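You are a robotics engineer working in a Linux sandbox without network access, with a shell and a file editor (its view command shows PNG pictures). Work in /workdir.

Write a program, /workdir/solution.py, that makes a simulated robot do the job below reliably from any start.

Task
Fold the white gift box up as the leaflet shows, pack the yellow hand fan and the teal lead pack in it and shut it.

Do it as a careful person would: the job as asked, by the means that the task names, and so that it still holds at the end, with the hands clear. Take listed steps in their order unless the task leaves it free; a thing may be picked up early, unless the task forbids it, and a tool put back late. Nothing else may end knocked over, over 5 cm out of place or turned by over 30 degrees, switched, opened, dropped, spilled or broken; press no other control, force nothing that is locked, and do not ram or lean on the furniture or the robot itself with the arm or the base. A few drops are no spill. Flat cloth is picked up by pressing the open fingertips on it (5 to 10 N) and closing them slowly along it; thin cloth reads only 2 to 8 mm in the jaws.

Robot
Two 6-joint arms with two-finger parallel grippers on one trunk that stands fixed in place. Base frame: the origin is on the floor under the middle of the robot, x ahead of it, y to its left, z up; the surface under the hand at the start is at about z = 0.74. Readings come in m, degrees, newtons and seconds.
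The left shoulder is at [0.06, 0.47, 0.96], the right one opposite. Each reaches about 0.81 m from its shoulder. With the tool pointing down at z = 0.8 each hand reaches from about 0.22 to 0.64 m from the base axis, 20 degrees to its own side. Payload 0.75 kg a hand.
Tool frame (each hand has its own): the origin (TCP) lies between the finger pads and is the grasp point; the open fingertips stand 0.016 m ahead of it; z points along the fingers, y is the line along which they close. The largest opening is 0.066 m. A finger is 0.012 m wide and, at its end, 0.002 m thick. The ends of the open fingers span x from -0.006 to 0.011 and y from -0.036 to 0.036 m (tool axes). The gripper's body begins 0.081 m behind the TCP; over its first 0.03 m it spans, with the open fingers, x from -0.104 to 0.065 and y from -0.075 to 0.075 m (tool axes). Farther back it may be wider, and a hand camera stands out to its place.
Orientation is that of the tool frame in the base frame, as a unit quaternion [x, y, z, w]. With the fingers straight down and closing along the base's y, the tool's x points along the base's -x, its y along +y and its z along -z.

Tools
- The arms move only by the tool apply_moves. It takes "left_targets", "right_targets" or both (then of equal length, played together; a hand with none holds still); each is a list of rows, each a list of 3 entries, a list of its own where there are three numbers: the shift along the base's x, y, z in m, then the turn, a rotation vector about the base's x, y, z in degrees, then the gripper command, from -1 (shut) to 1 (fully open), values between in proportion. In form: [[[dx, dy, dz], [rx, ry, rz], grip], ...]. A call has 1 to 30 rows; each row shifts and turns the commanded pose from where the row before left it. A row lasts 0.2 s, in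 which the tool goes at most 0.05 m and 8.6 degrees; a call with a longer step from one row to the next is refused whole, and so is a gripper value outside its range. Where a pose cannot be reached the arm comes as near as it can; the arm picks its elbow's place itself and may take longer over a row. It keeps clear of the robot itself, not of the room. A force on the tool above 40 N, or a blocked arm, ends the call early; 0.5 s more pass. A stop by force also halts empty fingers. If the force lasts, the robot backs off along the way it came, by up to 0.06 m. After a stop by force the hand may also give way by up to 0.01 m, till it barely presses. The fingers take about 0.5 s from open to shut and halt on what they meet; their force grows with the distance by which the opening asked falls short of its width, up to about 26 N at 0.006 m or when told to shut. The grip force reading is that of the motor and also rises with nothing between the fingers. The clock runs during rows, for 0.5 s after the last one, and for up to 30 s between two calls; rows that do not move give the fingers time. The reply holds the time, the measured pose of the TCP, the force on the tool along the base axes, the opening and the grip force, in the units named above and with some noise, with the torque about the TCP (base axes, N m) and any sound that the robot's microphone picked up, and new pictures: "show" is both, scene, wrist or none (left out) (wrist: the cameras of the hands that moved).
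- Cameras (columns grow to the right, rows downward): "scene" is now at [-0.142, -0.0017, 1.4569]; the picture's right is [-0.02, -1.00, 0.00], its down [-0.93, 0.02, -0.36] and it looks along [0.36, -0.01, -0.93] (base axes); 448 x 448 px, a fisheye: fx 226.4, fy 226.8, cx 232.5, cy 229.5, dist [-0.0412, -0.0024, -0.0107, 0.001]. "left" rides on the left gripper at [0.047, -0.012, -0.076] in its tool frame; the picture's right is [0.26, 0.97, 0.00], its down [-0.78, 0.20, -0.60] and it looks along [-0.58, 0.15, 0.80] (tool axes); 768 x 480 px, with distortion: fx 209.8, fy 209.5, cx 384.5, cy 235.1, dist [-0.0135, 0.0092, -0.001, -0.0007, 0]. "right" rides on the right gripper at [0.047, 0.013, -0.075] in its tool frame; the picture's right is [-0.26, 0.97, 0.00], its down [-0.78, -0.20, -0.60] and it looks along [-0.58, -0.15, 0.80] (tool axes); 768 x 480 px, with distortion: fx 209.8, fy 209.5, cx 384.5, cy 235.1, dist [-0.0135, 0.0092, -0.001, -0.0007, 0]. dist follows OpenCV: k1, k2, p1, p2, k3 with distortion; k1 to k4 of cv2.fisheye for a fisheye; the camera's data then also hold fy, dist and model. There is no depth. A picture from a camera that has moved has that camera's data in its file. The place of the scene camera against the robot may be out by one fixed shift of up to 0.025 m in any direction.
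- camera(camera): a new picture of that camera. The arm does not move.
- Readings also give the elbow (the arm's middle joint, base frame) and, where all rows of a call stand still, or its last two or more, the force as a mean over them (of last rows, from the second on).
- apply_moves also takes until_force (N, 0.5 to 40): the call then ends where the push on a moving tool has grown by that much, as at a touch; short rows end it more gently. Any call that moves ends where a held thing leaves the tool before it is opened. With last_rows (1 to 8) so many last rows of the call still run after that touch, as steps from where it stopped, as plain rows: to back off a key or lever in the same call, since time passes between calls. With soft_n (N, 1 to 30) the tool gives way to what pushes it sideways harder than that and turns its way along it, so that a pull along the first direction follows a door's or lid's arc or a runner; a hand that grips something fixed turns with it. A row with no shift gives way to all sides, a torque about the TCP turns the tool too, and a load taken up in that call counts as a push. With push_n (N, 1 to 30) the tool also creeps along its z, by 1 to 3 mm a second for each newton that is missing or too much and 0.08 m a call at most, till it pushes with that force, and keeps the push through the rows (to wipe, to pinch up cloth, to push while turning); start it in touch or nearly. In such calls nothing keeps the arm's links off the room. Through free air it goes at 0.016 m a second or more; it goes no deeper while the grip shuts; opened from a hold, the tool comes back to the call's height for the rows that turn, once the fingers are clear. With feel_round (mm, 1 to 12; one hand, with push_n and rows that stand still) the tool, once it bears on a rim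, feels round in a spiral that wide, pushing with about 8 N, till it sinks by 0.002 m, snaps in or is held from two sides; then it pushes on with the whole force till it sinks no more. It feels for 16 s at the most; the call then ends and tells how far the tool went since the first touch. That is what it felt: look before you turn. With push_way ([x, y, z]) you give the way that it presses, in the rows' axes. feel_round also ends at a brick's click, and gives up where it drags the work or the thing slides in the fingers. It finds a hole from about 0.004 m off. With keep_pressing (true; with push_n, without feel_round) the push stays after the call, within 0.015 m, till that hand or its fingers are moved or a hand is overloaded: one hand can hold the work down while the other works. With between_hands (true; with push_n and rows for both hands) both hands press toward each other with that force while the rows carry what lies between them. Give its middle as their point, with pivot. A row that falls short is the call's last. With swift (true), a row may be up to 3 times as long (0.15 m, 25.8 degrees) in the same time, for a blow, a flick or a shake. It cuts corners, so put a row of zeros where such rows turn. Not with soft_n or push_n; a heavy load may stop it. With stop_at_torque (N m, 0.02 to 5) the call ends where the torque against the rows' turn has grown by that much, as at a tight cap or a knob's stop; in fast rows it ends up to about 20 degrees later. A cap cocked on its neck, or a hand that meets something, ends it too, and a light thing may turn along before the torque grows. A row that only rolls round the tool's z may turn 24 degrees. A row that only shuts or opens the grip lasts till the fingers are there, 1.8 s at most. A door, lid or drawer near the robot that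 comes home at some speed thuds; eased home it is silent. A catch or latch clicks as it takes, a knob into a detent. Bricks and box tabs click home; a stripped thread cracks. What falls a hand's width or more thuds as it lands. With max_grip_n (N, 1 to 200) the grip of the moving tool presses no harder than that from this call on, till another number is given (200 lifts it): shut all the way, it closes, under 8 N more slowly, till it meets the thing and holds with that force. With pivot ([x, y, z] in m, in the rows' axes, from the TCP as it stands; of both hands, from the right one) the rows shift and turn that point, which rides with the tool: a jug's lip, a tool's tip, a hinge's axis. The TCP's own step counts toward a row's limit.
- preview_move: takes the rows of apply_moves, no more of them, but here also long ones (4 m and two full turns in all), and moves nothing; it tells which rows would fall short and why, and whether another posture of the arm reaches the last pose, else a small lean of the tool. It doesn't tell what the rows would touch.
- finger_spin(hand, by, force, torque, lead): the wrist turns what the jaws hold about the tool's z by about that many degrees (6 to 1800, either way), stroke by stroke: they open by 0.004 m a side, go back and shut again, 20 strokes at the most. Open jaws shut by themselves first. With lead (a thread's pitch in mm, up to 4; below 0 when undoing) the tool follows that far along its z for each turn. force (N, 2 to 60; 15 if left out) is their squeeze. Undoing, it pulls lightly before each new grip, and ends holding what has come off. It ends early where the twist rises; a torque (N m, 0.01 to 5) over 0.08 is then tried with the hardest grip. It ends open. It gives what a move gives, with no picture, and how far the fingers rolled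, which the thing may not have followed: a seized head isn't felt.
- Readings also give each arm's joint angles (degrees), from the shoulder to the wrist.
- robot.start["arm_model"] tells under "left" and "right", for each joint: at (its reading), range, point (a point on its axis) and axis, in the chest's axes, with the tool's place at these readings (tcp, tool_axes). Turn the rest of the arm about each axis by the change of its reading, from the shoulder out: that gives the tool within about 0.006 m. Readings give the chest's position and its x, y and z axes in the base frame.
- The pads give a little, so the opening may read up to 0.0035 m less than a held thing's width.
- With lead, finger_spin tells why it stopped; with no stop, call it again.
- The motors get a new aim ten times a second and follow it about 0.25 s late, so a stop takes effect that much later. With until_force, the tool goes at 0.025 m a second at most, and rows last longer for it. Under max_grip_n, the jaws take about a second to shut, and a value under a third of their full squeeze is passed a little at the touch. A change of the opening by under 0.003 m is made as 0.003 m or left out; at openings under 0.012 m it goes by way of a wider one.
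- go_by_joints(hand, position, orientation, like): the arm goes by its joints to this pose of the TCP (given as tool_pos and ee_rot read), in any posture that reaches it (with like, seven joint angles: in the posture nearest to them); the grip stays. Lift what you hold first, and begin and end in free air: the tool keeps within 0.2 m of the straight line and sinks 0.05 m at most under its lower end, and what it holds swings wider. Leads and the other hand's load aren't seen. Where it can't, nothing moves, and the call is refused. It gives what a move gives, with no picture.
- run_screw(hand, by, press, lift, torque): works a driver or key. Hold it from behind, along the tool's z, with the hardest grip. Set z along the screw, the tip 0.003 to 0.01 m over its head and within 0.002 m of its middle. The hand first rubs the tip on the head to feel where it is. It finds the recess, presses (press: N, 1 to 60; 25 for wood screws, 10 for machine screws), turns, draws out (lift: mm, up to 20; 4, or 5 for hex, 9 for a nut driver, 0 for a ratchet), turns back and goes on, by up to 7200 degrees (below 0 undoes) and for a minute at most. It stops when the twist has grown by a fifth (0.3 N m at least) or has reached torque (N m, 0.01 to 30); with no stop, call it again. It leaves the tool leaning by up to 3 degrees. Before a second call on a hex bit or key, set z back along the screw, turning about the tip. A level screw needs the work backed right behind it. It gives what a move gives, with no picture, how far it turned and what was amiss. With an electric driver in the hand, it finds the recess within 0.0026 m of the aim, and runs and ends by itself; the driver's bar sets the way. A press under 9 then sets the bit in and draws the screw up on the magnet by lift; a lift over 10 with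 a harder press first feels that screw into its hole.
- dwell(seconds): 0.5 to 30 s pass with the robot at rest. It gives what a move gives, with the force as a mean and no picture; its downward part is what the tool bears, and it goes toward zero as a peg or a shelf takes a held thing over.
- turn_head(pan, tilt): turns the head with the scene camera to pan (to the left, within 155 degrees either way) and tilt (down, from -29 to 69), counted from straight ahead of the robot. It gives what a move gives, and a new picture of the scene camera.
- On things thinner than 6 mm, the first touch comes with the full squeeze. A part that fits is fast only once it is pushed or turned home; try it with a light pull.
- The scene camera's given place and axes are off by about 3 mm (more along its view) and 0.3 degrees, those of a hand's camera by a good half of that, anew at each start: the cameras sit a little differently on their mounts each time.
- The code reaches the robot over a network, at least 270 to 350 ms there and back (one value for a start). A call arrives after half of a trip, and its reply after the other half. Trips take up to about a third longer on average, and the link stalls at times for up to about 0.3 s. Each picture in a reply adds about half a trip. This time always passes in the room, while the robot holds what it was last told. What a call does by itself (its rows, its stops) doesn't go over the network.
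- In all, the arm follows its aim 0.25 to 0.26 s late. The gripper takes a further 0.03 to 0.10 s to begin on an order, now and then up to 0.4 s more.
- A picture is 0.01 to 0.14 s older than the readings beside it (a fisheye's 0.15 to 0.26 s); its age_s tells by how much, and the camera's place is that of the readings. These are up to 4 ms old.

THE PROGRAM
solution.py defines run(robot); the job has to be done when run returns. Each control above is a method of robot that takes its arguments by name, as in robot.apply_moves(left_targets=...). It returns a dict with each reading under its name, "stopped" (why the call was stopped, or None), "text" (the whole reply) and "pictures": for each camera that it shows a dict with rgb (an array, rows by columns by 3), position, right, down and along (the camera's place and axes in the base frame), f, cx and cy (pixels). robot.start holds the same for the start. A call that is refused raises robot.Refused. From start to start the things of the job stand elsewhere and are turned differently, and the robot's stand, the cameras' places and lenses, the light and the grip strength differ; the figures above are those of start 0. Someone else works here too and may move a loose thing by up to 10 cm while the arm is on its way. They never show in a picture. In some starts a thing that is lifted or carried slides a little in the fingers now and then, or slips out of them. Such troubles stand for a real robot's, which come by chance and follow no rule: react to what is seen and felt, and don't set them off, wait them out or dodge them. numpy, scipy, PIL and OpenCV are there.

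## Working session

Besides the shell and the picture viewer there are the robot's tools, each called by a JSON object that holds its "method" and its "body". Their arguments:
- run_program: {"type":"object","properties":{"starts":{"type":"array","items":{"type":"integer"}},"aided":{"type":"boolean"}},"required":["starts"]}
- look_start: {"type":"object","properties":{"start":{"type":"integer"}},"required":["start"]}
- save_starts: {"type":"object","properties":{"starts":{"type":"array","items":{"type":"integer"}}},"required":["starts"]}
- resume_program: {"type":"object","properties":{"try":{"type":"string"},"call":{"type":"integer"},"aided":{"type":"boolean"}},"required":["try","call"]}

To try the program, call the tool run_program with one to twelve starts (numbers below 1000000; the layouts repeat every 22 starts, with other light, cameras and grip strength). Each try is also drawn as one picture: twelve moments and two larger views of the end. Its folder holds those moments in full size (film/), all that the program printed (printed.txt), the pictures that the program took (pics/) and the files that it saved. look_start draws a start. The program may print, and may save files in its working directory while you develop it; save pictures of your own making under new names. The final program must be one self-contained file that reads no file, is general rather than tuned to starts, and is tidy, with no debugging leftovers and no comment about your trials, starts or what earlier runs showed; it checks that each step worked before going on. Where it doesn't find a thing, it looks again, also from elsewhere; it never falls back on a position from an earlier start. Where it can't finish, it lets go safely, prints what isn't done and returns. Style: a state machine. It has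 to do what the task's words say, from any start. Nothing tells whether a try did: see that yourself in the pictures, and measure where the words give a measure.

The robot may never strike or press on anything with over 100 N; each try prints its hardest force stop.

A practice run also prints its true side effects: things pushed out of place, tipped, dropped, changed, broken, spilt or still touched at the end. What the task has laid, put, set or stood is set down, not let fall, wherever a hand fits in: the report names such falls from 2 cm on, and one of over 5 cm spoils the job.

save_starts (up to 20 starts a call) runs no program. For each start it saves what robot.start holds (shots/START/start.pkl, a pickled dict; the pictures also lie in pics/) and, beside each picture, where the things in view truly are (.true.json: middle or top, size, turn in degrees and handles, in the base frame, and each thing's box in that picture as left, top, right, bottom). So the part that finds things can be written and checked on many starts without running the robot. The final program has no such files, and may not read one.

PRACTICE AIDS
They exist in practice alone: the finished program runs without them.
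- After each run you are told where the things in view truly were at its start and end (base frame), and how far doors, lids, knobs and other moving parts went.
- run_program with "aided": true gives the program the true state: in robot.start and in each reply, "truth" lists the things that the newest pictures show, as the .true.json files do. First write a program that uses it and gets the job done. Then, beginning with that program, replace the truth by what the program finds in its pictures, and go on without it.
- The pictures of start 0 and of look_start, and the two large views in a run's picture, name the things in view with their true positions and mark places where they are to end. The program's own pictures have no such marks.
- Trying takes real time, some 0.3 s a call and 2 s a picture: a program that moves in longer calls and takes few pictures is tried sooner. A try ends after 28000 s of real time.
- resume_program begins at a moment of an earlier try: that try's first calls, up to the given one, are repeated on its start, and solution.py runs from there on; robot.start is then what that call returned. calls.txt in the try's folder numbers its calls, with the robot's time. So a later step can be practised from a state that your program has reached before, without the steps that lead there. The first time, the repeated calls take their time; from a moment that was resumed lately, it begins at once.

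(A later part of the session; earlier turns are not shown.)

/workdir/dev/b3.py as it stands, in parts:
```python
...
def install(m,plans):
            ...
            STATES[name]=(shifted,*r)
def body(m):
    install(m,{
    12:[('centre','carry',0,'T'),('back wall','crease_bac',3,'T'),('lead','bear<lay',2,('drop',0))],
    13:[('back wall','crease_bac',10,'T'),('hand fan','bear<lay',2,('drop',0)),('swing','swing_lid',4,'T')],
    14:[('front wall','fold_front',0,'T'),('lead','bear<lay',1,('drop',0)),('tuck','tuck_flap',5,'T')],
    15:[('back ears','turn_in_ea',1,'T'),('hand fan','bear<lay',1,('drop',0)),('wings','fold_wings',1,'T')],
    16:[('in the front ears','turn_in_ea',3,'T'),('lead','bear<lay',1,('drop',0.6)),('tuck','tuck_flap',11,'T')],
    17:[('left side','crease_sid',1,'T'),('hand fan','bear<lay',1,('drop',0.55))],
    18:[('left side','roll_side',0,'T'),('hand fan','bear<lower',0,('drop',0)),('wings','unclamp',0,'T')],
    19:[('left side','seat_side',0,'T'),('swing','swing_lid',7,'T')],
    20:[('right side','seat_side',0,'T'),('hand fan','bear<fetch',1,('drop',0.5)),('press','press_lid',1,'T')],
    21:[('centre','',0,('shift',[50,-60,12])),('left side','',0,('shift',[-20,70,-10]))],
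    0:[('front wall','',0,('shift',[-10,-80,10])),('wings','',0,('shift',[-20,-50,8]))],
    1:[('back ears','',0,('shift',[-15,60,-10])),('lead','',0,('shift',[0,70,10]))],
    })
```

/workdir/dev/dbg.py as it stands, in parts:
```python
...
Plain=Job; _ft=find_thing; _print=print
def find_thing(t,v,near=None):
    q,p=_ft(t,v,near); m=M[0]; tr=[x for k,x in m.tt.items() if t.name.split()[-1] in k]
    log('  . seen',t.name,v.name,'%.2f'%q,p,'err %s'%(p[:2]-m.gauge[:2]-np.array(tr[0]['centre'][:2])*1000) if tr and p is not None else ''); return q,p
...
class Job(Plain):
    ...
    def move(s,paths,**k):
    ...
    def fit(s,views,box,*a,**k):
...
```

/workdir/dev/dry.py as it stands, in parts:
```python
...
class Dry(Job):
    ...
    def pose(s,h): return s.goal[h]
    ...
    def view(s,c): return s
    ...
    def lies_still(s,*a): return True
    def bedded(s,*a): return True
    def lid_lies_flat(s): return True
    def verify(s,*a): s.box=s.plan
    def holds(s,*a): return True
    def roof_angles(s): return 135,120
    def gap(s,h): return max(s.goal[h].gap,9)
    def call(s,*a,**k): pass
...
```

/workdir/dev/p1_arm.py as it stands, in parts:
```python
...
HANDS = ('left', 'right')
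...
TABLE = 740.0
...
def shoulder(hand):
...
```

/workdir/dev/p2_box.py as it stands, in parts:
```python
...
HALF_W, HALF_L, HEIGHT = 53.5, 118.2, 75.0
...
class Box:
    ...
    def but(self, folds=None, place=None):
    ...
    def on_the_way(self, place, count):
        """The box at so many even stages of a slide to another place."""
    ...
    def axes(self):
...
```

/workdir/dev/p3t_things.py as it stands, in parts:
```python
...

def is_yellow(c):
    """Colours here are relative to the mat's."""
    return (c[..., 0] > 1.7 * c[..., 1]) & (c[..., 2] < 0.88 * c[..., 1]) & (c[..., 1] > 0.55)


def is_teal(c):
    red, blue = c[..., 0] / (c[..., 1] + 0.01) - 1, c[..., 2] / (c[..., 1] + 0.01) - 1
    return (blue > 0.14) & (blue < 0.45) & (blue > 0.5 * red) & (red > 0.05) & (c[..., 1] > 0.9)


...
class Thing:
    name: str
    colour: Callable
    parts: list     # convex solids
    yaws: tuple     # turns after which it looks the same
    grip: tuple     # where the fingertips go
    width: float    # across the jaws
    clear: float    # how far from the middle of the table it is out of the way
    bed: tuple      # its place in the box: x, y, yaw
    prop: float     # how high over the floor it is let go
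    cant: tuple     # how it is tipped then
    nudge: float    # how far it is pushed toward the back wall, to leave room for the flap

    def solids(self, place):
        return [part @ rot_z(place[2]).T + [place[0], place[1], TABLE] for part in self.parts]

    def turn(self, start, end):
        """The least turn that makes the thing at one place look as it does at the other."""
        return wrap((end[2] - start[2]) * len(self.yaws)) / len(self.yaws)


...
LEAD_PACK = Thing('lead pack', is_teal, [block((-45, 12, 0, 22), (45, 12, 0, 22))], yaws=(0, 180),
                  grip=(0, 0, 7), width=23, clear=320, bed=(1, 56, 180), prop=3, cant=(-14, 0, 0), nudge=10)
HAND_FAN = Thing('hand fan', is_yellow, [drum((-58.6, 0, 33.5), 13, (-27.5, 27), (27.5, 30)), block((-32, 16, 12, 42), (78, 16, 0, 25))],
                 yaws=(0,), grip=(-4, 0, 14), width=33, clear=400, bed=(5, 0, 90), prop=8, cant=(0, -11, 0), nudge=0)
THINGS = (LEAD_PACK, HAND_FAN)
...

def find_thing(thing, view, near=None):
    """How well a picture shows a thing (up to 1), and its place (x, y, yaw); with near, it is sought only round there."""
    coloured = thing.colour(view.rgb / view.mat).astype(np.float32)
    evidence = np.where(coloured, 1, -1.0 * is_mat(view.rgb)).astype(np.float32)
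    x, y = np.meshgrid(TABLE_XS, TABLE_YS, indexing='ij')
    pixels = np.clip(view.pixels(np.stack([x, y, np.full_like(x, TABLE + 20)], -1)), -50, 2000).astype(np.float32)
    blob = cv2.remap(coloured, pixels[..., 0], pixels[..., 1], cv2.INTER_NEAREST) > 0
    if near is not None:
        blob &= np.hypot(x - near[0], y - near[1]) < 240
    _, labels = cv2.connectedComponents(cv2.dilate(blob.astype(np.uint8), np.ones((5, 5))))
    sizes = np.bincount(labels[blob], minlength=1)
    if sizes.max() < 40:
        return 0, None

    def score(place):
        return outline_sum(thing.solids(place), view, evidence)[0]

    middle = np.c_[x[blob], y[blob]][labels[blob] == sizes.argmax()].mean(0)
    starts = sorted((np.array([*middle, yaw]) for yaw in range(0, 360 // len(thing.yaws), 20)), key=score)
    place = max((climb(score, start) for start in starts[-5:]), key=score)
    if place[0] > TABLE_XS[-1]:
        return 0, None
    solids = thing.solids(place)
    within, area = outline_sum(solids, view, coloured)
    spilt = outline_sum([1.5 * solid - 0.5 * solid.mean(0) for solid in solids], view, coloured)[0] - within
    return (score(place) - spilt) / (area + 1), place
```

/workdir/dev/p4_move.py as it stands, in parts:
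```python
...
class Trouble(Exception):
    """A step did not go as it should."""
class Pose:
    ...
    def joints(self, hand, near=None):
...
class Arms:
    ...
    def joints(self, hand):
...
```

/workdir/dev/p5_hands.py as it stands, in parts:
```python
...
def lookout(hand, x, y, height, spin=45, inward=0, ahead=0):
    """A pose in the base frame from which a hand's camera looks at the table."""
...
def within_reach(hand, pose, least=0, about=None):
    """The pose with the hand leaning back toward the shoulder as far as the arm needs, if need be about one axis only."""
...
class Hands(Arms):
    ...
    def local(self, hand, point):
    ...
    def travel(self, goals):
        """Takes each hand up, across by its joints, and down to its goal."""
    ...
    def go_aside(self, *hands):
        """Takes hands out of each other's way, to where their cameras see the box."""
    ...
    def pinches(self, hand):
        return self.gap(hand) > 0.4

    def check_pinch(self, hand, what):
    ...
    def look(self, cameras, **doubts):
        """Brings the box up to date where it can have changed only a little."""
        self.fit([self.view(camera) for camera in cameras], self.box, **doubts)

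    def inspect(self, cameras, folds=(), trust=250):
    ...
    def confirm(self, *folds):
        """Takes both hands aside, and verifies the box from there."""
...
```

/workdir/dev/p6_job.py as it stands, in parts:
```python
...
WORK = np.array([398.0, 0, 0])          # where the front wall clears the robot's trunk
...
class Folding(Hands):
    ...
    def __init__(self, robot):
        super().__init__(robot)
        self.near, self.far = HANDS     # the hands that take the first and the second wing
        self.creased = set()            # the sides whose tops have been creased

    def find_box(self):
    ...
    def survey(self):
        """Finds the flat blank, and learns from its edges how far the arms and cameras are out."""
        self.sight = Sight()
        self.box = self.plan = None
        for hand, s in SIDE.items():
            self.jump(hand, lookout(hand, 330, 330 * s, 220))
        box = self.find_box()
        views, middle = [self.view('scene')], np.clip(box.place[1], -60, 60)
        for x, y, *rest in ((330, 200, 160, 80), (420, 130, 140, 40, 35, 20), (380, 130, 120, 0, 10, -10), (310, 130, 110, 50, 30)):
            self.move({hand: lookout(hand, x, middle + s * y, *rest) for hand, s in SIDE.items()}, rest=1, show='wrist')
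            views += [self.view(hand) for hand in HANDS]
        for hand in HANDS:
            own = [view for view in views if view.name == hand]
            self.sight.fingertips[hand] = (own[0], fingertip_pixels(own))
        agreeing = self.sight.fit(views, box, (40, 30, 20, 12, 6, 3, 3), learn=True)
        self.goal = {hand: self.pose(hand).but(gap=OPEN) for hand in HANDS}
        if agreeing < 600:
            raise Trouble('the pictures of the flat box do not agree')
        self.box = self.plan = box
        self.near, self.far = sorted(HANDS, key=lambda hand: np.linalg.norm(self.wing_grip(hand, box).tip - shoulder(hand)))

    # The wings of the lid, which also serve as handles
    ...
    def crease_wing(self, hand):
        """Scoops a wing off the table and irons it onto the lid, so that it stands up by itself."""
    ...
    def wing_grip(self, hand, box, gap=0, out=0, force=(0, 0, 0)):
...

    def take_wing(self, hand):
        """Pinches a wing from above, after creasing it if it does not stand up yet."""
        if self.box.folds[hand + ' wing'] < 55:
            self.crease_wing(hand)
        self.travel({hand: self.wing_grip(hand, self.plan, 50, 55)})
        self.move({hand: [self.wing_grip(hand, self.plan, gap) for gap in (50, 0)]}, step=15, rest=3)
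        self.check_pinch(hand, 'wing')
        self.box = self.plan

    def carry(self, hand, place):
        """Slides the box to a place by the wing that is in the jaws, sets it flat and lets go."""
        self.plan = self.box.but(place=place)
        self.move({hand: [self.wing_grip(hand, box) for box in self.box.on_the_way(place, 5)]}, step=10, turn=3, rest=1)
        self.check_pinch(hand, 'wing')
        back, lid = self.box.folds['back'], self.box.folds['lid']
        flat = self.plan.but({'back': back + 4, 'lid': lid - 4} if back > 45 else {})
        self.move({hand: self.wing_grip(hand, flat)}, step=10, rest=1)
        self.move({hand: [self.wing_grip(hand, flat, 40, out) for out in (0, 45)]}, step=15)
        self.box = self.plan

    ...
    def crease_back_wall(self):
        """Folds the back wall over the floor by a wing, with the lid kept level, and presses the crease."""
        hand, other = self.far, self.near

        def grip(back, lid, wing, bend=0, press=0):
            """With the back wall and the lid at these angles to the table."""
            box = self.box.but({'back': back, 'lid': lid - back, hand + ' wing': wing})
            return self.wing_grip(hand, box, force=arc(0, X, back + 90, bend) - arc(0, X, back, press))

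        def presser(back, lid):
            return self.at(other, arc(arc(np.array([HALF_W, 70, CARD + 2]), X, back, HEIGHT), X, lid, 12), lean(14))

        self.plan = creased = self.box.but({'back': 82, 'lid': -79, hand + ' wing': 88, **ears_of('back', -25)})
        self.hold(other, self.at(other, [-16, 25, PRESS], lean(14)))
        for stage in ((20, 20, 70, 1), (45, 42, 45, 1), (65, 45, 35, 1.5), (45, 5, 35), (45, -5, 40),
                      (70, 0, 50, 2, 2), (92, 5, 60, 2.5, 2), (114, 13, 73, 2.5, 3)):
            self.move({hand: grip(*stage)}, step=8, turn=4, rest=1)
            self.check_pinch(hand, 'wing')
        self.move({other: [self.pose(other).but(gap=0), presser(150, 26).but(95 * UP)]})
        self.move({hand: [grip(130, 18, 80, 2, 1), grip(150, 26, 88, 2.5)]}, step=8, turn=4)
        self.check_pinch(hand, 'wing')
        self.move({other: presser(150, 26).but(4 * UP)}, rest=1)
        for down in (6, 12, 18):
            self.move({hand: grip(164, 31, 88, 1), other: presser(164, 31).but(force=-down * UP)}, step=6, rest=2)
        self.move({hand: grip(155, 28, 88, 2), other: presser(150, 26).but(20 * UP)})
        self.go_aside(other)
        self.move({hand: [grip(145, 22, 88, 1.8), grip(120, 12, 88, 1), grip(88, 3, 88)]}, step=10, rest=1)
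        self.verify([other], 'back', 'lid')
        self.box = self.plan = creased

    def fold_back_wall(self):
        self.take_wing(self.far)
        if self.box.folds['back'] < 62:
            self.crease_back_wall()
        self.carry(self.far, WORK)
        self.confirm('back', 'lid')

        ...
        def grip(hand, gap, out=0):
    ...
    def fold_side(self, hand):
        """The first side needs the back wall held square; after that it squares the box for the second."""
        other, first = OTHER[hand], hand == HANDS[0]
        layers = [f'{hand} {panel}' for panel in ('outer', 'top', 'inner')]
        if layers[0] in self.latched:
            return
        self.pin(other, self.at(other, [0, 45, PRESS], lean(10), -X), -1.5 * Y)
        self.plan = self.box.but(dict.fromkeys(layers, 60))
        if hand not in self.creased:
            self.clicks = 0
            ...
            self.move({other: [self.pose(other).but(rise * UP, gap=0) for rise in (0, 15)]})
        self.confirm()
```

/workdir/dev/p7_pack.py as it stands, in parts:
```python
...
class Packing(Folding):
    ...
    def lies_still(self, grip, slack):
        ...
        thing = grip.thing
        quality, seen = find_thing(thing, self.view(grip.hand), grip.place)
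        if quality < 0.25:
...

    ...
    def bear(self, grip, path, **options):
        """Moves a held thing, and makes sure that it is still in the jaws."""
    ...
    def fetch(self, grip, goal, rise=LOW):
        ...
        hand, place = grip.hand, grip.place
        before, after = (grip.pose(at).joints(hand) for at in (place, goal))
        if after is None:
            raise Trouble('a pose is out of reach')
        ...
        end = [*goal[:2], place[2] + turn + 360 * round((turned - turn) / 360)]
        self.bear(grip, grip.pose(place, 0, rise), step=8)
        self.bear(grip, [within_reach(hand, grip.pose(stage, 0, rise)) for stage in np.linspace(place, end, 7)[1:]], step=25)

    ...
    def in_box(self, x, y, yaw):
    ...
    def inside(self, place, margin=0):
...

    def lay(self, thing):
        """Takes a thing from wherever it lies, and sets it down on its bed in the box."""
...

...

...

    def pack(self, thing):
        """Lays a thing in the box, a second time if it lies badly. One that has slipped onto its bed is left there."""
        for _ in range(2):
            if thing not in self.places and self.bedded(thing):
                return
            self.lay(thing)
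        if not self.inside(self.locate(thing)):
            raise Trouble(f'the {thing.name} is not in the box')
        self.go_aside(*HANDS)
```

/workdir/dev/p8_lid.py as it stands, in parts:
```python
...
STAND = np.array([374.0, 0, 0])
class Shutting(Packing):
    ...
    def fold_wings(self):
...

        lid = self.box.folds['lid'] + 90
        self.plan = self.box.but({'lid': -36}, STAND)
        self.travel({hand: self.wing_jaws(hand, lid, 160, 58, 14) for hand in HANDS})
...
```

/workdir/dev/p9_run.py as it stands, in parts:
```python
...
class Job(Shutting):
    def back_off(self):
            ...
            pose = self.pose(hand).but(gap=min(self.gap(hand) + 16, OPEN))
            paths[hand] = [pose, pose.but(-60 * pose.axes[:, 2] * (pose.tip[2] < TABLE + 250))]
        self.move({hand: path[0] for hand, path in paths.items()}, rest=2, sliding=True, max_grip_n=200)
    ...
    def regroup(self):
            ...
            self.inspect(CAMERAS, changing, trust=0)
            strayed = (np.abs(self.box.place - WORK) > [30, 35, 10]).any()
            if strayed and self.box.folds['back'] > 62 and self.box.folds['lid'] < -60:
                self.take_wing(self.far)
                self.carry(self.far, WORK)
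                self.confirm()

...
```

View /workdir/v.png

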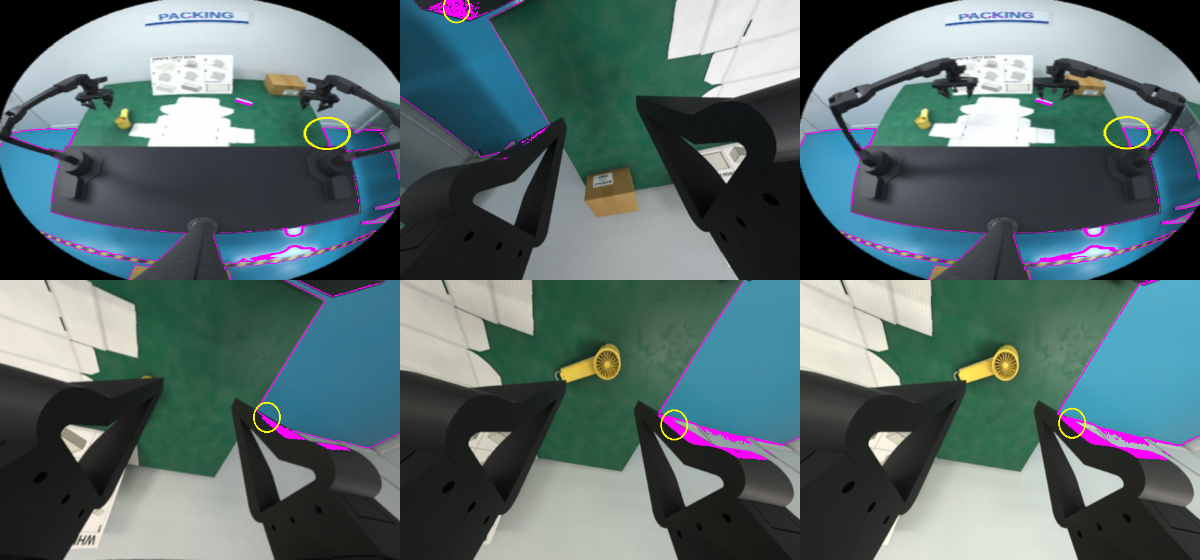

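```bash
cd /workdir; cp -r dev dev_bak_080; python3 - <<'E'
import re
def sub(f,a,b,n=1):
    p='dev/'+f; s=open(p).read(); assert s.count(a)>=1,(f,a); open(p,'w').write(s.replace(a,b) if n==0 else s.replace(a,b,n))
sub('p3t_things.py','''def is_yellow(c):
    """Colours here are relative to the mat's."""
    return (c[..., 0] > 1.7 * c[..., 1]) & (c[..., 2] < 0.88 * c[..., 1]) & (c[..., 1] > 0.55)


def is_teal(c):
    red, blue = c[..., 0] / (c[..., 1] + 0.01) - 1, c[..., 2] / (c[..., 1] + 0.01) - 1
    return (blue > 0.14) & (blue < 0.45) & (blue > 0.5 * red) & (red > 0.05) & (c[..., 1] > 0.9)
''','''def is_yellow(c, shaded):
    """Colours here are relative to the mat's. In the shade of the box they are dimmer."""
    return (c[..., 0] > 1.7 * c[..., 1]) & (c[..., 2] < 0.88 * c[..., 1]) & (c[..., 1] > (0.4 if shaded else 0.55))


def is_teal(c, shaded):
    red, blue = c[..., 0] / (c[..., 1] + 0.01) - 1, c[..., 2] / (c[..., 1] + 0.01) - 1
    least_red, least_green = (-0.15, 0.4) if shaded else (0.05, 0.9)
    return (blue > 0.14) & (blue < 0.45) & (blue > 0.5 * red) & (red > least_red) & (c[..., 1] > least_green)
''')
sub('p3t_things.py','''    bed: tuple      # its place in the box: x, y, yaw
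''','''    bed: tuple      # its place in the box: x, y, yaw
    leeway: float   # how far from that it may lie
''')
sub('p3t_things.py','bed=(1, 56, 180), ','bed=(1, 56, 180), leeway=33, ')
sub('p3t_things.py','bed=(5, 0, 90), ','bed=(5, 0, 90), leeway=22, ')
sub('p3t_things.py','def find_thing(thing, view, near=None):','def find_thing(thing, view, near=None, shaded=False):')
sub('p3t_things.py','thing.colour(view.rgb / view.mat)','thing.colour(view.rgb / view.mat, shaded)')
sub('dbg.py','''def find_thing(t,v,near=None):
    q,p=_ft(t,v,near)''','''def find_thing(t,v,*a,**k):
    q,p=_ft(t,v,*a,**k)''')

sub('p5_hands.py','return self.gap(hand) > 0.4','return 0.4 < self.gap(hand) < 5')
sub('p5_hands.py','''        self.fit([self.view(camera) for camera in cameras], self.box, **doubts)
''','''        if self.fit([self.view(camera) for camera in cameras], self.box, **doubts) < 30:
            raise Trouble('the box does not look as it should')
''')

sub('p6_job.py',"""        self.creased = set()            # the sides whose tops have been creased
""","""        self.creased = set()            # the walls that have been creased
""")
sub('p6_job.py','''        self.near, self.far = sorted(HANDS, key=lambda hand: np.linalg.norm(self.wing_grip(hand, box).tip - shoulder(hand)))
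''','''        self.near, self.far = sorted(HANDS, key=self.way_to_wing)
''')
sub('p6_job.py','''    def take_wing(self, hand):
        """Pinches a wing from above, after creasing it if it does not stand up yet."""
        if self.box.folds[hand + ' wing'] < 55:
            self.crease_wing(hand)
''','''    def way_to_wing(self, hand):
        return np.linalg.norm(self.wing_grip(hand, self.box).tip - shoulder(hand))

    def take_wing(self, hand):
        """Pinches a wing from above, after creasing it if it does not stand up yet."""
        if self.box.folds[hand + ' wing'] < 55:
            self.crease_wing(hand)
        self.plan = self.box.but({hand + ' wing': 88})
''')
sub('p6_job.py','''        self.plan = self.box.but(place=place)
        self.move({hand: [self.wing_grip(hand, box) for box in self.box.on_the_way(place, 5)]}, step=10, turn=3, rest=1)
        self.check_pinch(hand, 'wing')
        back, lid = self.box.folds['back'], self.box.folds['lid']
        flat = self.plan.but({'back': back + 4, 'lid': lid - 4} if back > 45 else {})
        self.move({hand: self.wing_grip(hand, flat)}, step=10, rest=1)
''','''        back = max(self.box.folds['back'], 82)
        carried, flat = (self.box.but({'back': back + more, 'lid': 3 - back - more} if 'back' in self.creased else {}) for more in (0, 4))
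        self.plan, flat = carried.but(place=place), flat.but(place=place)
        self.move({hand: [self.wing_grip(hand, box) for box in carried.on_the_way(place, 5)]}, step=10, turn=3, rest=1)
        self.check_pinch(hand, 'wing')
        self.move({hand: self.wing_grip(hand, flat)}, step=10, rest=1)
''')
sub('p6_job.py','''        for stage in ((20, 20, 70, 1), (45, 42, 45, 1), (65, 45, 35, 1.5), (45, 5, 35), (45, -5, 40),
                      (70, 0, 50, 2, 2), (92, 5, 60, 2.5, 2), (114, 13, 73, 2.5, 3)):
''','''        raising = ((20, 20, 70, 1), (45, 42, 45, 1), (65, 45, 35, 1.5), (45, 5, 35), (45, -5, 40)) if self.box.folds['back'] < 50 else ()
        for stage in (*raising, (70, 0, 50, 2, 2), (92, 5, 60, 2.5, 2), (114, 13, 73, 2.5, 3)):
''')
sub('p6_job.py','''        self.box = self.plan = creased

''','''        self.box = self.plan = creased
        self.creased.add('back')

''')
sub('p6_job.py','''        if self.box.folds['back'] < 62:
            self.crease_back_wall()''','''        if 'back' not in self.creased:
            self.crease_back_wall()''')

sub('p7_pack.py','find_thing(thing, self.view(grip.hand), grip.place)','find_thing(thing, self.view(grip.hand), grip.place, self.inside(grip.place))')
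sub('p7_pack.py','''        before, after = (grip.pose(at).joints(hand) for at in (place, goal))
        if after is None:''','''        before, after = (within_reach(hand, grip.pose(at)).joints(hand) for at in (place, goal))
        if before is None or after is None:''')
sub('p7_pack.py','''        self.bear(grip, grip.pose(place, 0, rise), step=8)
''','''        self.bear(grip, within_reach(hand, grip.pose(place, 0, rise)), step=8)
''')
s=open('dev/p7_pack.py').read()
a=s.index('    def bedded('); b=s.index('    def lay(')
s=s[:a]+'''    def seen_inside(self, thing):
        """Looks down into the box, and tells whether the thing is there."""
        x, y, yaw = self.box.place
        self.travel({'left': within_reach('left', lookout('left', x, y + 100, 190, 90 - yaw))})
        quality, place = find_thing(thing, self.view('left'), self.box.place, shaded=True)
        self.go_aside('left')
        if quality > 0.3 and self.inside(place):
            self.places[thing] = place
        return thing in self.places

    def bedded(self, thing):
        """Whether the thing lies about where it belongs in the box, and clear of the flap's way."""
        bed, place = self.in_box(*thing.bed), self.places[thing]
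        room = self.box.local(np.vstack(thing.solids(place)))[:, 0].min() + HALF_W
        return np.linalg.norm(place[:2] - bed[:2]) < thing.leeway and abs(thing.turn(bed, place)) < 25 and room > 2

'''+s[b:]
a=s.index('    def pack(')
s=s[:a]+'''    def pack(self, thing):
        """Lays a thing in the box, a second time if it lies badly. One that has slipped onto its bed is left there."""
        for _ in range(2):
            if thing not in self.places and self.seen_inside(thing) and self.bedded(thing):
                return
            self.lay(thing)
        if not self.seen_inside(thing):
            raise Trouble(f'the {thing.name} is not in the box')
'''
open('dev/p7_pack.py','w').write(s)

sub('p8_lid.py','''        lid = self.box.folds['lid'] + 90
        self.plan = self.box.but({'lid': -36}, STAND)''','''        self.confirm()
        lid = self.box.folds['lid'] + 90
        self.plan = self.box.but({'lid': -36}, STAND)''')
sub('p9_run.py','''            paths[hand] = [pose, pose.but(-60 * pose.axes[:, 2] * (pose.tip[2] < TABLE + 250))]''','''            paths[hand] = [pose, within_reach(hand, pose.but(-60 * pose.axes[:, 2] * (pose.tip[2] < TABLE + 250)))]''')
sub('p9_run.py','''            strayed = (np.abs(self.box.place - WORK) > [30, 35, 10]).any()
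            if strayed and self.box.folds['back'] > 62 and self.box.folds['lid'] < -60:
                self.take_wing(self.far)
                self.carry(self.far, WORK)
''','''            strayed = (np.abs(self.box.place - WORK) > ([50, 65, 15] if self.latched else [30, 35, 10])).any()
            if strayed and 'back' in self.creased and self.box.folds['lid'] < -60:
                hand = min(HANDS, key=self.way_to_wing)
                self.take_wing(hand)
                self.carry(hand, WORK)
''')
sub('dry.py','''    def bedded(s,*a): return True
''','''    def bedded(s,*a): return True
    def seen_inside(s,t):
        try: Job.seen_inside(s,t)
        except AttributeError: s.go_aside('left')
        return True
''')
E
dev/dall 0,5,14,19 "back wall,lead,fan,wings"
```

```text
0 (365, -142, -29)
Traceback (most recent call last):
  File "/workdir/dev/dry.py", line 73, in <module>
    m.mute=not any(w in name for w in loud); STATES[name][0](m)
                                             ~~~~~~~~~~~~~~~^^^
  File "<string>", line 99, in centre_blank
  File "<string>", line 80, in take_wing
  File "<string>", line 65, in crease_wing
  File "<string>", line 139, in scoop
Trouble: the right hand could not lift a panel off the table
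5 (341, 78, -24)
Traceback (most recent call last):
  File "/workdir/dev/dry.py", line 73, in <module>
    m.mute=not any(w in name for w in loud); STATES[name][0](m)
                                             ~~~~~~~~~~~~~~~^^^
  File "<string>", line 99, in centre_blank
  File "<string>", line 80, in take_wing
  File "<string>", line 65, in crease_wing
  File "<string>", line 139, in scoop
Trouble: the right hand could not lift a panel off the table
14 (254, 22, 5)
Traceback (most recent call last):
  File "/workdir/dev/dry.py", line 73, in <module>
    m.mute=not any(w in name for w in loud); STATES[name][0](m)
                                             ~~~~~~~~~~~~~~~^^^
  File "<string>", line 99, in centre_blank
  File "<string>", line 80, in take_wing
  File "<string>", line 65, in crease_wing
  File "<string>", line 139, in scoop
Trouble: the left hand could not lift a panel off the table
19 (329, -56, 24)
Traceback (most recent call last):
  File "/workdir/dev/dry.py", line 73, in <module>
    m.mute=not any(w in name for w in loud); STATES[name][0](m)
                                             ~~~~~~~~~~~~~~~^^^
  File "<string>", line 99, in centre_blank
  File "<string>", line 80, in take_wing
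  File "<string>", line 65, in crease_wing
  File "<string>", line 139, in scoop
Trouble: the left hand could not lift a panel off the table
```

```bash
cd /workdir; sed -i 's/    def holds(s,\*a): return True/    def holds(s,*a): return True\n    def pinches(s,*a): return True/' dev/dry.py; dev/dall 0,5,14,19 "back wall,lead,fan,wings"; cat runs/07[569]_*/dbg.txt runs/080_*/dbg.txt | grep -E "^#[0-9]+ (scoop|pinch_ears|take_wing|crease|swing_lid|carry|turn_in)" | grep -oE "^#[0-9]+ [a-z_]+| w[0-9.]+" | awk '/^#/{t=$2} /^ w/{w=substr($1,2)+0; if(w>m[t])m[t]=w; if(!(t in n)||w<n[t])n[t]=w} END{for(k in m)print k,n[k],m[k]}'
```

```text
0 (365, -142, -29)
  45 crease_bac<fold_back_ {left singular: 15}
  63 carry<fold_back_ {left stretched: 29}
5 (341, 78, -24)
  55 crease_bac<fold_back_ {left singular: 15}
  73 carry<fold_back_ {left stretched: 29}
14 (254, 22, 5)
  45 crease_bac<fold_back_ {right singular: 15}
  63 carry<fold_back_ {right stretched: 29}
19 (329, -56, 24)
  45 crease_bac<fold_back_ {right singular: 15}
  63 carry<fold_back_ {right stretched: 29}
crease_sid 0.7 2
turn_in_ea 0.7 1.7
carry 0.7 1.2
pinch_ears 0.7 1.2
take_wing 0.7 1.2
swing_lid 0.7 48.8
crease_bac 0.7 1.9
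scoop 0.7 1.7
```

```bash
cd /workdir; python3 - <<'E'
p='dev/p6_job.py'; s=open(p).read()
a=s.index("        back = max(self.box.folds['back'], 82)"); b=s.index("        self.move({hand: [self.wing_grip(hand, box) for box in carried")
s=s[:a]+'''        def leaning(more):
            back = max(self.box.folds['back'], 82) + more
            return self.box.but({'back': back, 'lid': 3 - back} if 'back' in self.creased else {})

        self.plan, flat = leaning(0).but(place=place), leaning(4).but(place=place)
'''+s[b:].replace('carried.on_the_way','leaning(0).on_the_way')
open(p,'w').write(s)
s=open('dev/b3.py').read(); s=s[:s.index('def body')]+'''def body(m):
    install(m,{
    2:[('back wall','crease_bac',10,'T'),('lead','bear<lay',2,('drop',0))],
    3:[('back ears','turn_in_ea',1,'T'),('hand fan','bear<lay',2,('drop',0))],
    4:[('right side','seat_side',0,'T'),('lead','bear<lay',1,('drop',0))],
    5:[('lead','bear<lay',1,('drop',0.6)),('hand fan','bear<lay',1,('drop',0.55))],
    6:[('front wall','fold_front',2,'T'),('hand fan','bear<lay',1,('drop',0.8))],
    7:[('lead','bear<lay',1,('drop',0.9)),('wings','',0,('shift',[-20,-50,8]))],
    8:[('squeeze','squeeze_fr',1,'T'),('hand fan','bear<lay',1,('drop',0))],
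    9:[('hand fan','bear<fetch',1,('drop',0.5)),('press','press_lid',1,'T')],
    10:[('lead','bear<lay',1,('drop',0.45)),('swing','swing_lid',4,'T')],
    11:[('hand fan','bear<lay',1,('drop',0.4)),('tuck','tuck_flap',5,'T')],
    12:[('lead','bear<lay',2,('drop',0.3)),('wings','fold_wings',1,'T')],
    13:[('back wall','crease_bac',7,'T'),('hand fan','bear<lay',2,('drop',0.3))],
    })
'''; open('dev/b3.py','w').write(s)
E
grep -m14 "seen lead" runs/080_start56/dbg.txt | cut -c1-90; dev/dall 3,7 "back wall"; ./mr b3
```

```text
  . seen lead pack scene 0.39 [ 584.9 -183.3   59.7] err [5.5 6.1]
  . seen lead pack left 0.02 [341.8 684.  180.3] err [-237.6  873.4]
  . seen lead pack right 0.02 [ 294.6 -594.9    0.6] err [-284.8 -405.5]
  . seen lead pack scene 0.40 [ 585.4 -183.9   62.8] err [6.  5.5]
  . seen lead pack left 0.02 [422.  681.9 180.5] err [-157.4  871.3]
  . seen lead pack right 0.78 [ 582.5 -185.2   61.7] err [3.1 4.2]
  . seen lead pack right 0.77 [ 584.3 -183.2   61.7] err [4.9 6.2]
  . seen lead pack right 0.79 [ 584.4 -183.    61.7] err [5.  6.4]
  . seen lead pack right 0.77 [ 417.6 -376.4    0. ] err [7.2 2. ]
  . seen lead pack right 0.77 [ 417.5 -376.3  179.9] err [7.1 2.1]
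  . seen lead pack left 0.35 [402.4  57.  169.9] err [ 2.  -6.6]
  . seen lead pack right 0.40 [424.8  72.3   8. ] err [24.4  8.7]
  . seen lead pack scene 0.20 [271.8 668.9   0.8] err [-128.6  605.3]
  . seen lead pack left 0.02 [324.3 684.  179.7] err [-76.1 620.4]
3 (331, 29, -7)
  55 crease_bac<fold_back_ {left singular: 15}
  73 carry<fold_back_ {left stretched: 29}
7 (337, 9, -9)
  55 crease_bac<fold_back_ {left singular: 15}
  73 carry<fold_back_ {left stretched: 29}
```

{"method": "run_program", "body": {"starts": [68,69,70,71,72,73,74,75,76,77,78,79], "aided": true}}

```text
start 68: the program ran to its end; ended at 811 s after 347 calls; force stops 0; side effects: none; picture: runs/081_start68/film.png
truly, at the start (base frame, m): white gift box middle [0.312, 0.018, 0.741], turned -86.0 degrees; yellow hand fan middle [0.448, 0.446, 0.774], turned -15.0 degrees; white gift box inside top [0.316, 0.018, 0.742], turned -86.0 degrees; teal lead pack middle [0.44, -0.285, 0.751], turned -155.0 degrees; white gift box right outer wall middle [0.322, -0.138, 0.741], turned to -0.0 degrees (shut 90.0, open 0.0); white gift box right back ear middle [0.41, -0.116, 0.741], turned to 0.0 degrees (shut 90.0, open 0.0); white gift box right wall top middle [0.324, -0.177, 0.741], turned to 0.0 degrees (shut 90.0, open 0.0); white gift box right front ear middle [0.232, -0.127, 0.741], turned to -0.0 degrees (shut 90.0, open 0.0); white gift box right inner wall middle [0.327, -0.216, 0.741], turned to 0.0 degrees (shut 90.0, open 0.0); white gift box back wall middle [0.403, 0.024, 0.741], turned to -0.0 degrees (shut 90.0, open 0.0); white gift box right lid wing middle [0.501, -0.109, 0.741], turned to 0.0 degrees (shut 90.0, open 0.0); white gift box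 front wall middle [0.222, 0.013, 0.741], turned to -0.0 degrees (shut 90.0, open 0.0); white gift box lid middle [0.493, 0.029, 0.741], turned to -0.0 degrees (shut 90.0, open 0.0); white gift box left outer wall middle [0.303, 0.174, 0.741], turned to -0.0 degrees (shut 90.0, open 0.0); white gift box left wall top middle [0.3, 0.214, 0.741], turned to 0.0 degrees (shut 90.0, open 0.0); white gift box left back ear middle [0.393, 0.163, 0.741], turned to 0.0 degrees (shut 90.0, open 0.0)
truly, at the end (base frame, m): white gift box middle [0.387, 0.008, 0.741], turned -90.0 degrees; white gift box left wall top middle [0.386, 0.124, 0.816], turned to 89.2 degrees (shut 90.0, open 0.0); white gift box right wall top middle [0.387, -0.109, 0.816], turned to 95.1 degrees (shut 90.0, open 0.0); white gift box left lid wing middle [0.387, 0.113, 0.786], turned to 98.8 degrees (shut 90.0, open 0.0); white gift box left outer wall middle [0.386, 0.126, 0.779], turned to 89.7 degrees (shut 90.0, open 0.0); white gift box left inner wall middle [0.386, 0.121, 0.779], turned to 90.2 degrees (shut 90.0, open 0.0); white gift box right lid wing middle [0.388, -0.103, 0.786], turned to 88.9 degrees (shut 90.0, open 0.0); white gift box right outer wall middle [0.387, -0.111, 0.779], turned to 89.7 degrees (shut 90.0, open 0.0); white gift box right inner wall middle [0.387, -0.106, 0.779], turned to 84.7 degrees (shut 90.0, open 0.0); white gift box lid middle [0.386, 0.008, 0.814], turned to 91.3 degrees (shut 90.0, open 0.0); white gift box back wall middle [0.439, 0.008, 0.779], turned to 91.0 degrees (shut 90.0, open 0.0); white gift box front wall middle [0.333, 0.007, 0.778], turned to 89.3 degrees (shut 90.0, open 0.0); white gift box tuck flap middle [0.335, 0.007, 0.777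], turned to 88.4 degrees (shut 90.0, open 0.0); gift box leaflet middle [0.762, 0.002, 0.873], turned -92.0 degrees
truly, parts that move: white gift box right outer wall turns from 90 (shut) to 0 (open) degrees: -0 at the start, -0.1 to 89.8 on the way, 89.7 at the end; white gift box right back ear turns from 90 (shut) to 0 (open) degrees: 0 at the start, -73.2 to 152.7 on the way, 89.5 at the end; white gift box right wall top turns from 90 (shut) to 0 (open) degrees: 0 at the start, -1 to 97.3 on the way, 95.1 at the end; white gift box right front ear turns from 90 (shut) to 0 (open) degrees: -0 at the start, -75 to 162.6 on the way, 89.5 at the end; white gift box right inner wall turns from 90 (shut) to 0 (open) degrees: 0 at the start, -0.3 to 106.6 on the way, 84.7 at the end; white gift box back wall turns from 90 (shut) to 0 (open) degrees: -0 at the start, -0 to 164.9 on the way, 91 at the end; white gift box right lid wing turns from 90 (shut) to 0 (open) degrees: 0 at the start, 0 to 172 on the way, 88.9 at the end; white gift box front wall turns from 90 (shut) to 0 (open) degrees: -0 at the start, -0 to 163.6 on the way, 89.3 at the end
Trouble in "fold the back wall": injected.
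Trouble in "pack the lead pack": the lead pack has slipped out of the jaws.
Done: the box is folded, packed and shut.
n347 real 1052 (387, 8, 0.0, 0) lid=91

start 69: the program ran to its end; ended at 359 s after 170 calls; force stops 0; side effects: none; picture: runs/081_start69/film.png
truly, at the start (base frame, m): white gift box middle [0.331, 0.029, 0.741], turned -97.0 degrees; yellow hand fan middle [0.549, 0.343, 0.774], turned 13.0 degrees; white gift box inside top [0.335, 0.029, 0.742], turned -97.0 degrees; teal lead pack middle [0.421, -0.259, 0.751], turned 108.0 degrees; white gift box right outer wall middle [0.311, -0.125, 0.741], turned to -0.0 degrees (shut 90.0, open 0.0); white gift box left inner wall middle [0.361, 0.262, 0.741], turned to 0.0 degrees (shut 90.0, open 0.0); white gift box right wall top middle [0.306, -0.165, 0.741], turned to 0.0 degrees (shut 90.0, open 0.0); white gift box right back ear middle [0.402, -0.121, 0.741], turned to 0.0 degrees (shut 90.0, open 0.0); white gift box left wall top middle [0.356, 0.223, 0.741], turned to 0.0 degrees (shut 90.0, open 0.0); white gift box right inner wall middle [0.301, -0.204, 0.741], turned to 0.0 degrees (shut 90.0, open 0.0); white gift box right front ear middle [0.225, -0.098, 0.741], turned to -0.0 degrees (shut 90.0, open 0.0); white gift box left back ear middle [0.438, 0.156, 0.741], turned to 0.0 degrees (shut 90.0, open 0.0); white gift box left outer wall middle [0.351, 0.184, 0.741], turned to -0.0 degrees (shut 90.0, open 0.0); white gift box left lid wing middle [0.528, 0.143, 0.741], turned to 0.0 degrees (shut 90.0, open 0.0); white gift box right lid wing middle [0.493, -0.131, 0.741], turned to 0.0 degrees (shut 90.0, open 0.0); white gift box back wall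 middle [0.422, 0.018, 0.741], turned to -0.0 degrees (shut 90.0, open 0.0)
truly, at the end (base frame, m): white gift box middle [0.345, 0.003, 0.741], turned -89.0 degrees; yellow hand fan middle [0.422, 0.454, 0.774], turned 0.0 degrees; white gift box inside top [0.349, 0.003, 0.742], turned -89.0 degrees; teal lead pack middle [0.417, -0.377, 0.751], turned 0.0 degrees; white gift box left lid wing middle [0.471, 0.12, 0.833], turned to 80.6 degrees (shut 90.0, open 0.0); white gift box right back ear middle [0.394, -0.129, 0.78], turned to 43.6 degrees (shut 90.0, open 0.0); white gift box left back ear middle [0.388, 0.137, 0.78], turned to 44.8 degrees (shut 90.0, open 0.0); white gift box right lid wing middle [0.476, -0.106, 0.833], turned to 86.8 degrees (shut 90.0, open 0.0); white gift box right front ear middle [0.28, -0.133, 0.777], turned to -39.6 degrees (shut 90.0, open 0.0); white gift box left front ear middle [0.275, 0.136, 0.777], turned to -39.6 degrees (shut 90.0, open 0.0); white gift box right wall top middle [0.349, -0.193, 0.741], turned to -0.1 degrees (shut 90.0, open 0.0); white gift box right inner wall middle [0.35, -0.232, 0.741], turned to -0.1 degrees (shut 90.0, open 0.0); white gift box left wall top middle [0.341, 0.199, 0.741], turned to -0.0 degrees (shut 90.0, open 0.0); white gift box right outer wall middle [0.348, -0.153, 0.741], turned to 0.1 degrees (shut 90.0, open 0.0); white gift box left inner wall middle [0.34, 0.238, 0.741], turned to 0.0 degrees (shut 90.0, open 0.0); white gift box left outer wall middle [0.342, 0.159, 0.741], turned to 0.1 degrees (shut 90.0, open 0.0)
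truly, parts that move: white gift box right outer wall turns from 90 (shut) to 0 (open) degrees: -0 at the start, -0 to 1.5 on the way, 0.1 at the end; white gift box left inner wall turns from 90 (shut) to 0 (open) degrees: 0 at the start, 0 to 0.2 on the way, 0 at the end; white gift box right wall top turns from 90 (shut) to 0 (open) degrees: 0 at the start, -0.1 to 0.4 on the way, -0.1 at the end; white gift box right back ear turns from 90 (shut) to 0 (open) degrees: 0 at the start, -75 to 79.2 on the way, 43.6 at the end; white gift box left wall top turns from 90 (shut) to 0 (open) degrees: 0 at the start, 0 to 0.2 on the way, -0 at the end; white gift box right inner wall turns from 90 (shut) to 0 (open) degrees: 0 at the start, -0.1 to 0.3 on the way, -0.1 at the end; white gift box right front ear turns from 90 (shut) to 0 (open) degrees: -0 at the start, -76 to 1.1 on the way, -39.6 at the end; white gift box left back ear turns from 90 (shut) to 0 (open) degrees: 0 at the start, -75 to 81.2 on the way, 44.8 at the end
Trouble in "turn in the back ears": injected.
Trouble in "turn in the back ears": a pose is out of reach.
Trouble in "turn in the back ears": a pose is out of reach.
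Trouble in "turn in the back ears": a pose is out of reach.
Not done: turn in the back ears, turn in the front ears, squeeze the front ears, fold the left side, fold the right side, pack the lead pack, pack the hand fan, fold the wings in, swing the lid over, tuck the flap in, press the lid shut.
n170 real 472 (345, 3, 1.0, 0) lid=-85

start 70: the program ran to its end; ended at 966 s after 429 calls; force stops 0; side effects: none; picture: runs/081_start70/film.png
truly, at the start (base frame, m): white gift box middle [0.338, -0.105, 0.741], turned -60.0 degrees; yellow hand fan middle [0.51, 0.328, 0.774], turned 47.0 degrees; white gift box inside top [0.342, -0.103, 0.742], turned -60.0 degrees; teal lead pack middle [0.313, -0.442, 0.751], turned -11.0 degrees; white gift box right front ear middle [0.332, -0.271, 0.741], turned to -0.0 degrees (shut 90.0, open 0.0); white gift box right outer wall middle [0.417, -0.24, 0.741], turned to -0.0 degrees (shut 90.0, open 0.0); white gift box right wall top middle [0.437, -0.274, 0.741], turned to 0.0 degrees (shut 90.0, open 0.0); white gift box front wall middle [0.26, -0.151, 0.741], turned to -0.0 degrees (shut 90.0, open 0.0); white gift box right inner wall middle [0.457, -0.308, 0.741], turned to 0.0 degrees (shut 90.0, open 0.0); white gift box right back ear middle [0.486, -0.181, 0.741], turned to 0.0 degrees (shut 90.0, open 0.0); white gift box back wall middle [0.417, -0.059, 0.741], turned to -0.0 degrees (shut 90.0, open 0.0); white gift box right lid wing middle [0.564, -0.133, 0.741], turned to 0.0 degrees (shut 90.0, open 0.0); white gift box left outer wall middle [0.26, 0.029, 0.741], turned to -0.0 degrees (shut 90.0, open 0.0); white gift box left wall top middle [0.239, 0.064, 0.741], turned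 to 0.0 degrees (shut 90.0, open 0.0); white gift box left back ear middle [0.345, 0.061, 0.741], turned to 0.0 degrees (shut 90.0, open 0.0); white gift box left inner wall middle [0.22, 0.098, 0.741], turned to 0.0 degrees (shut 90.0, open 0.0)
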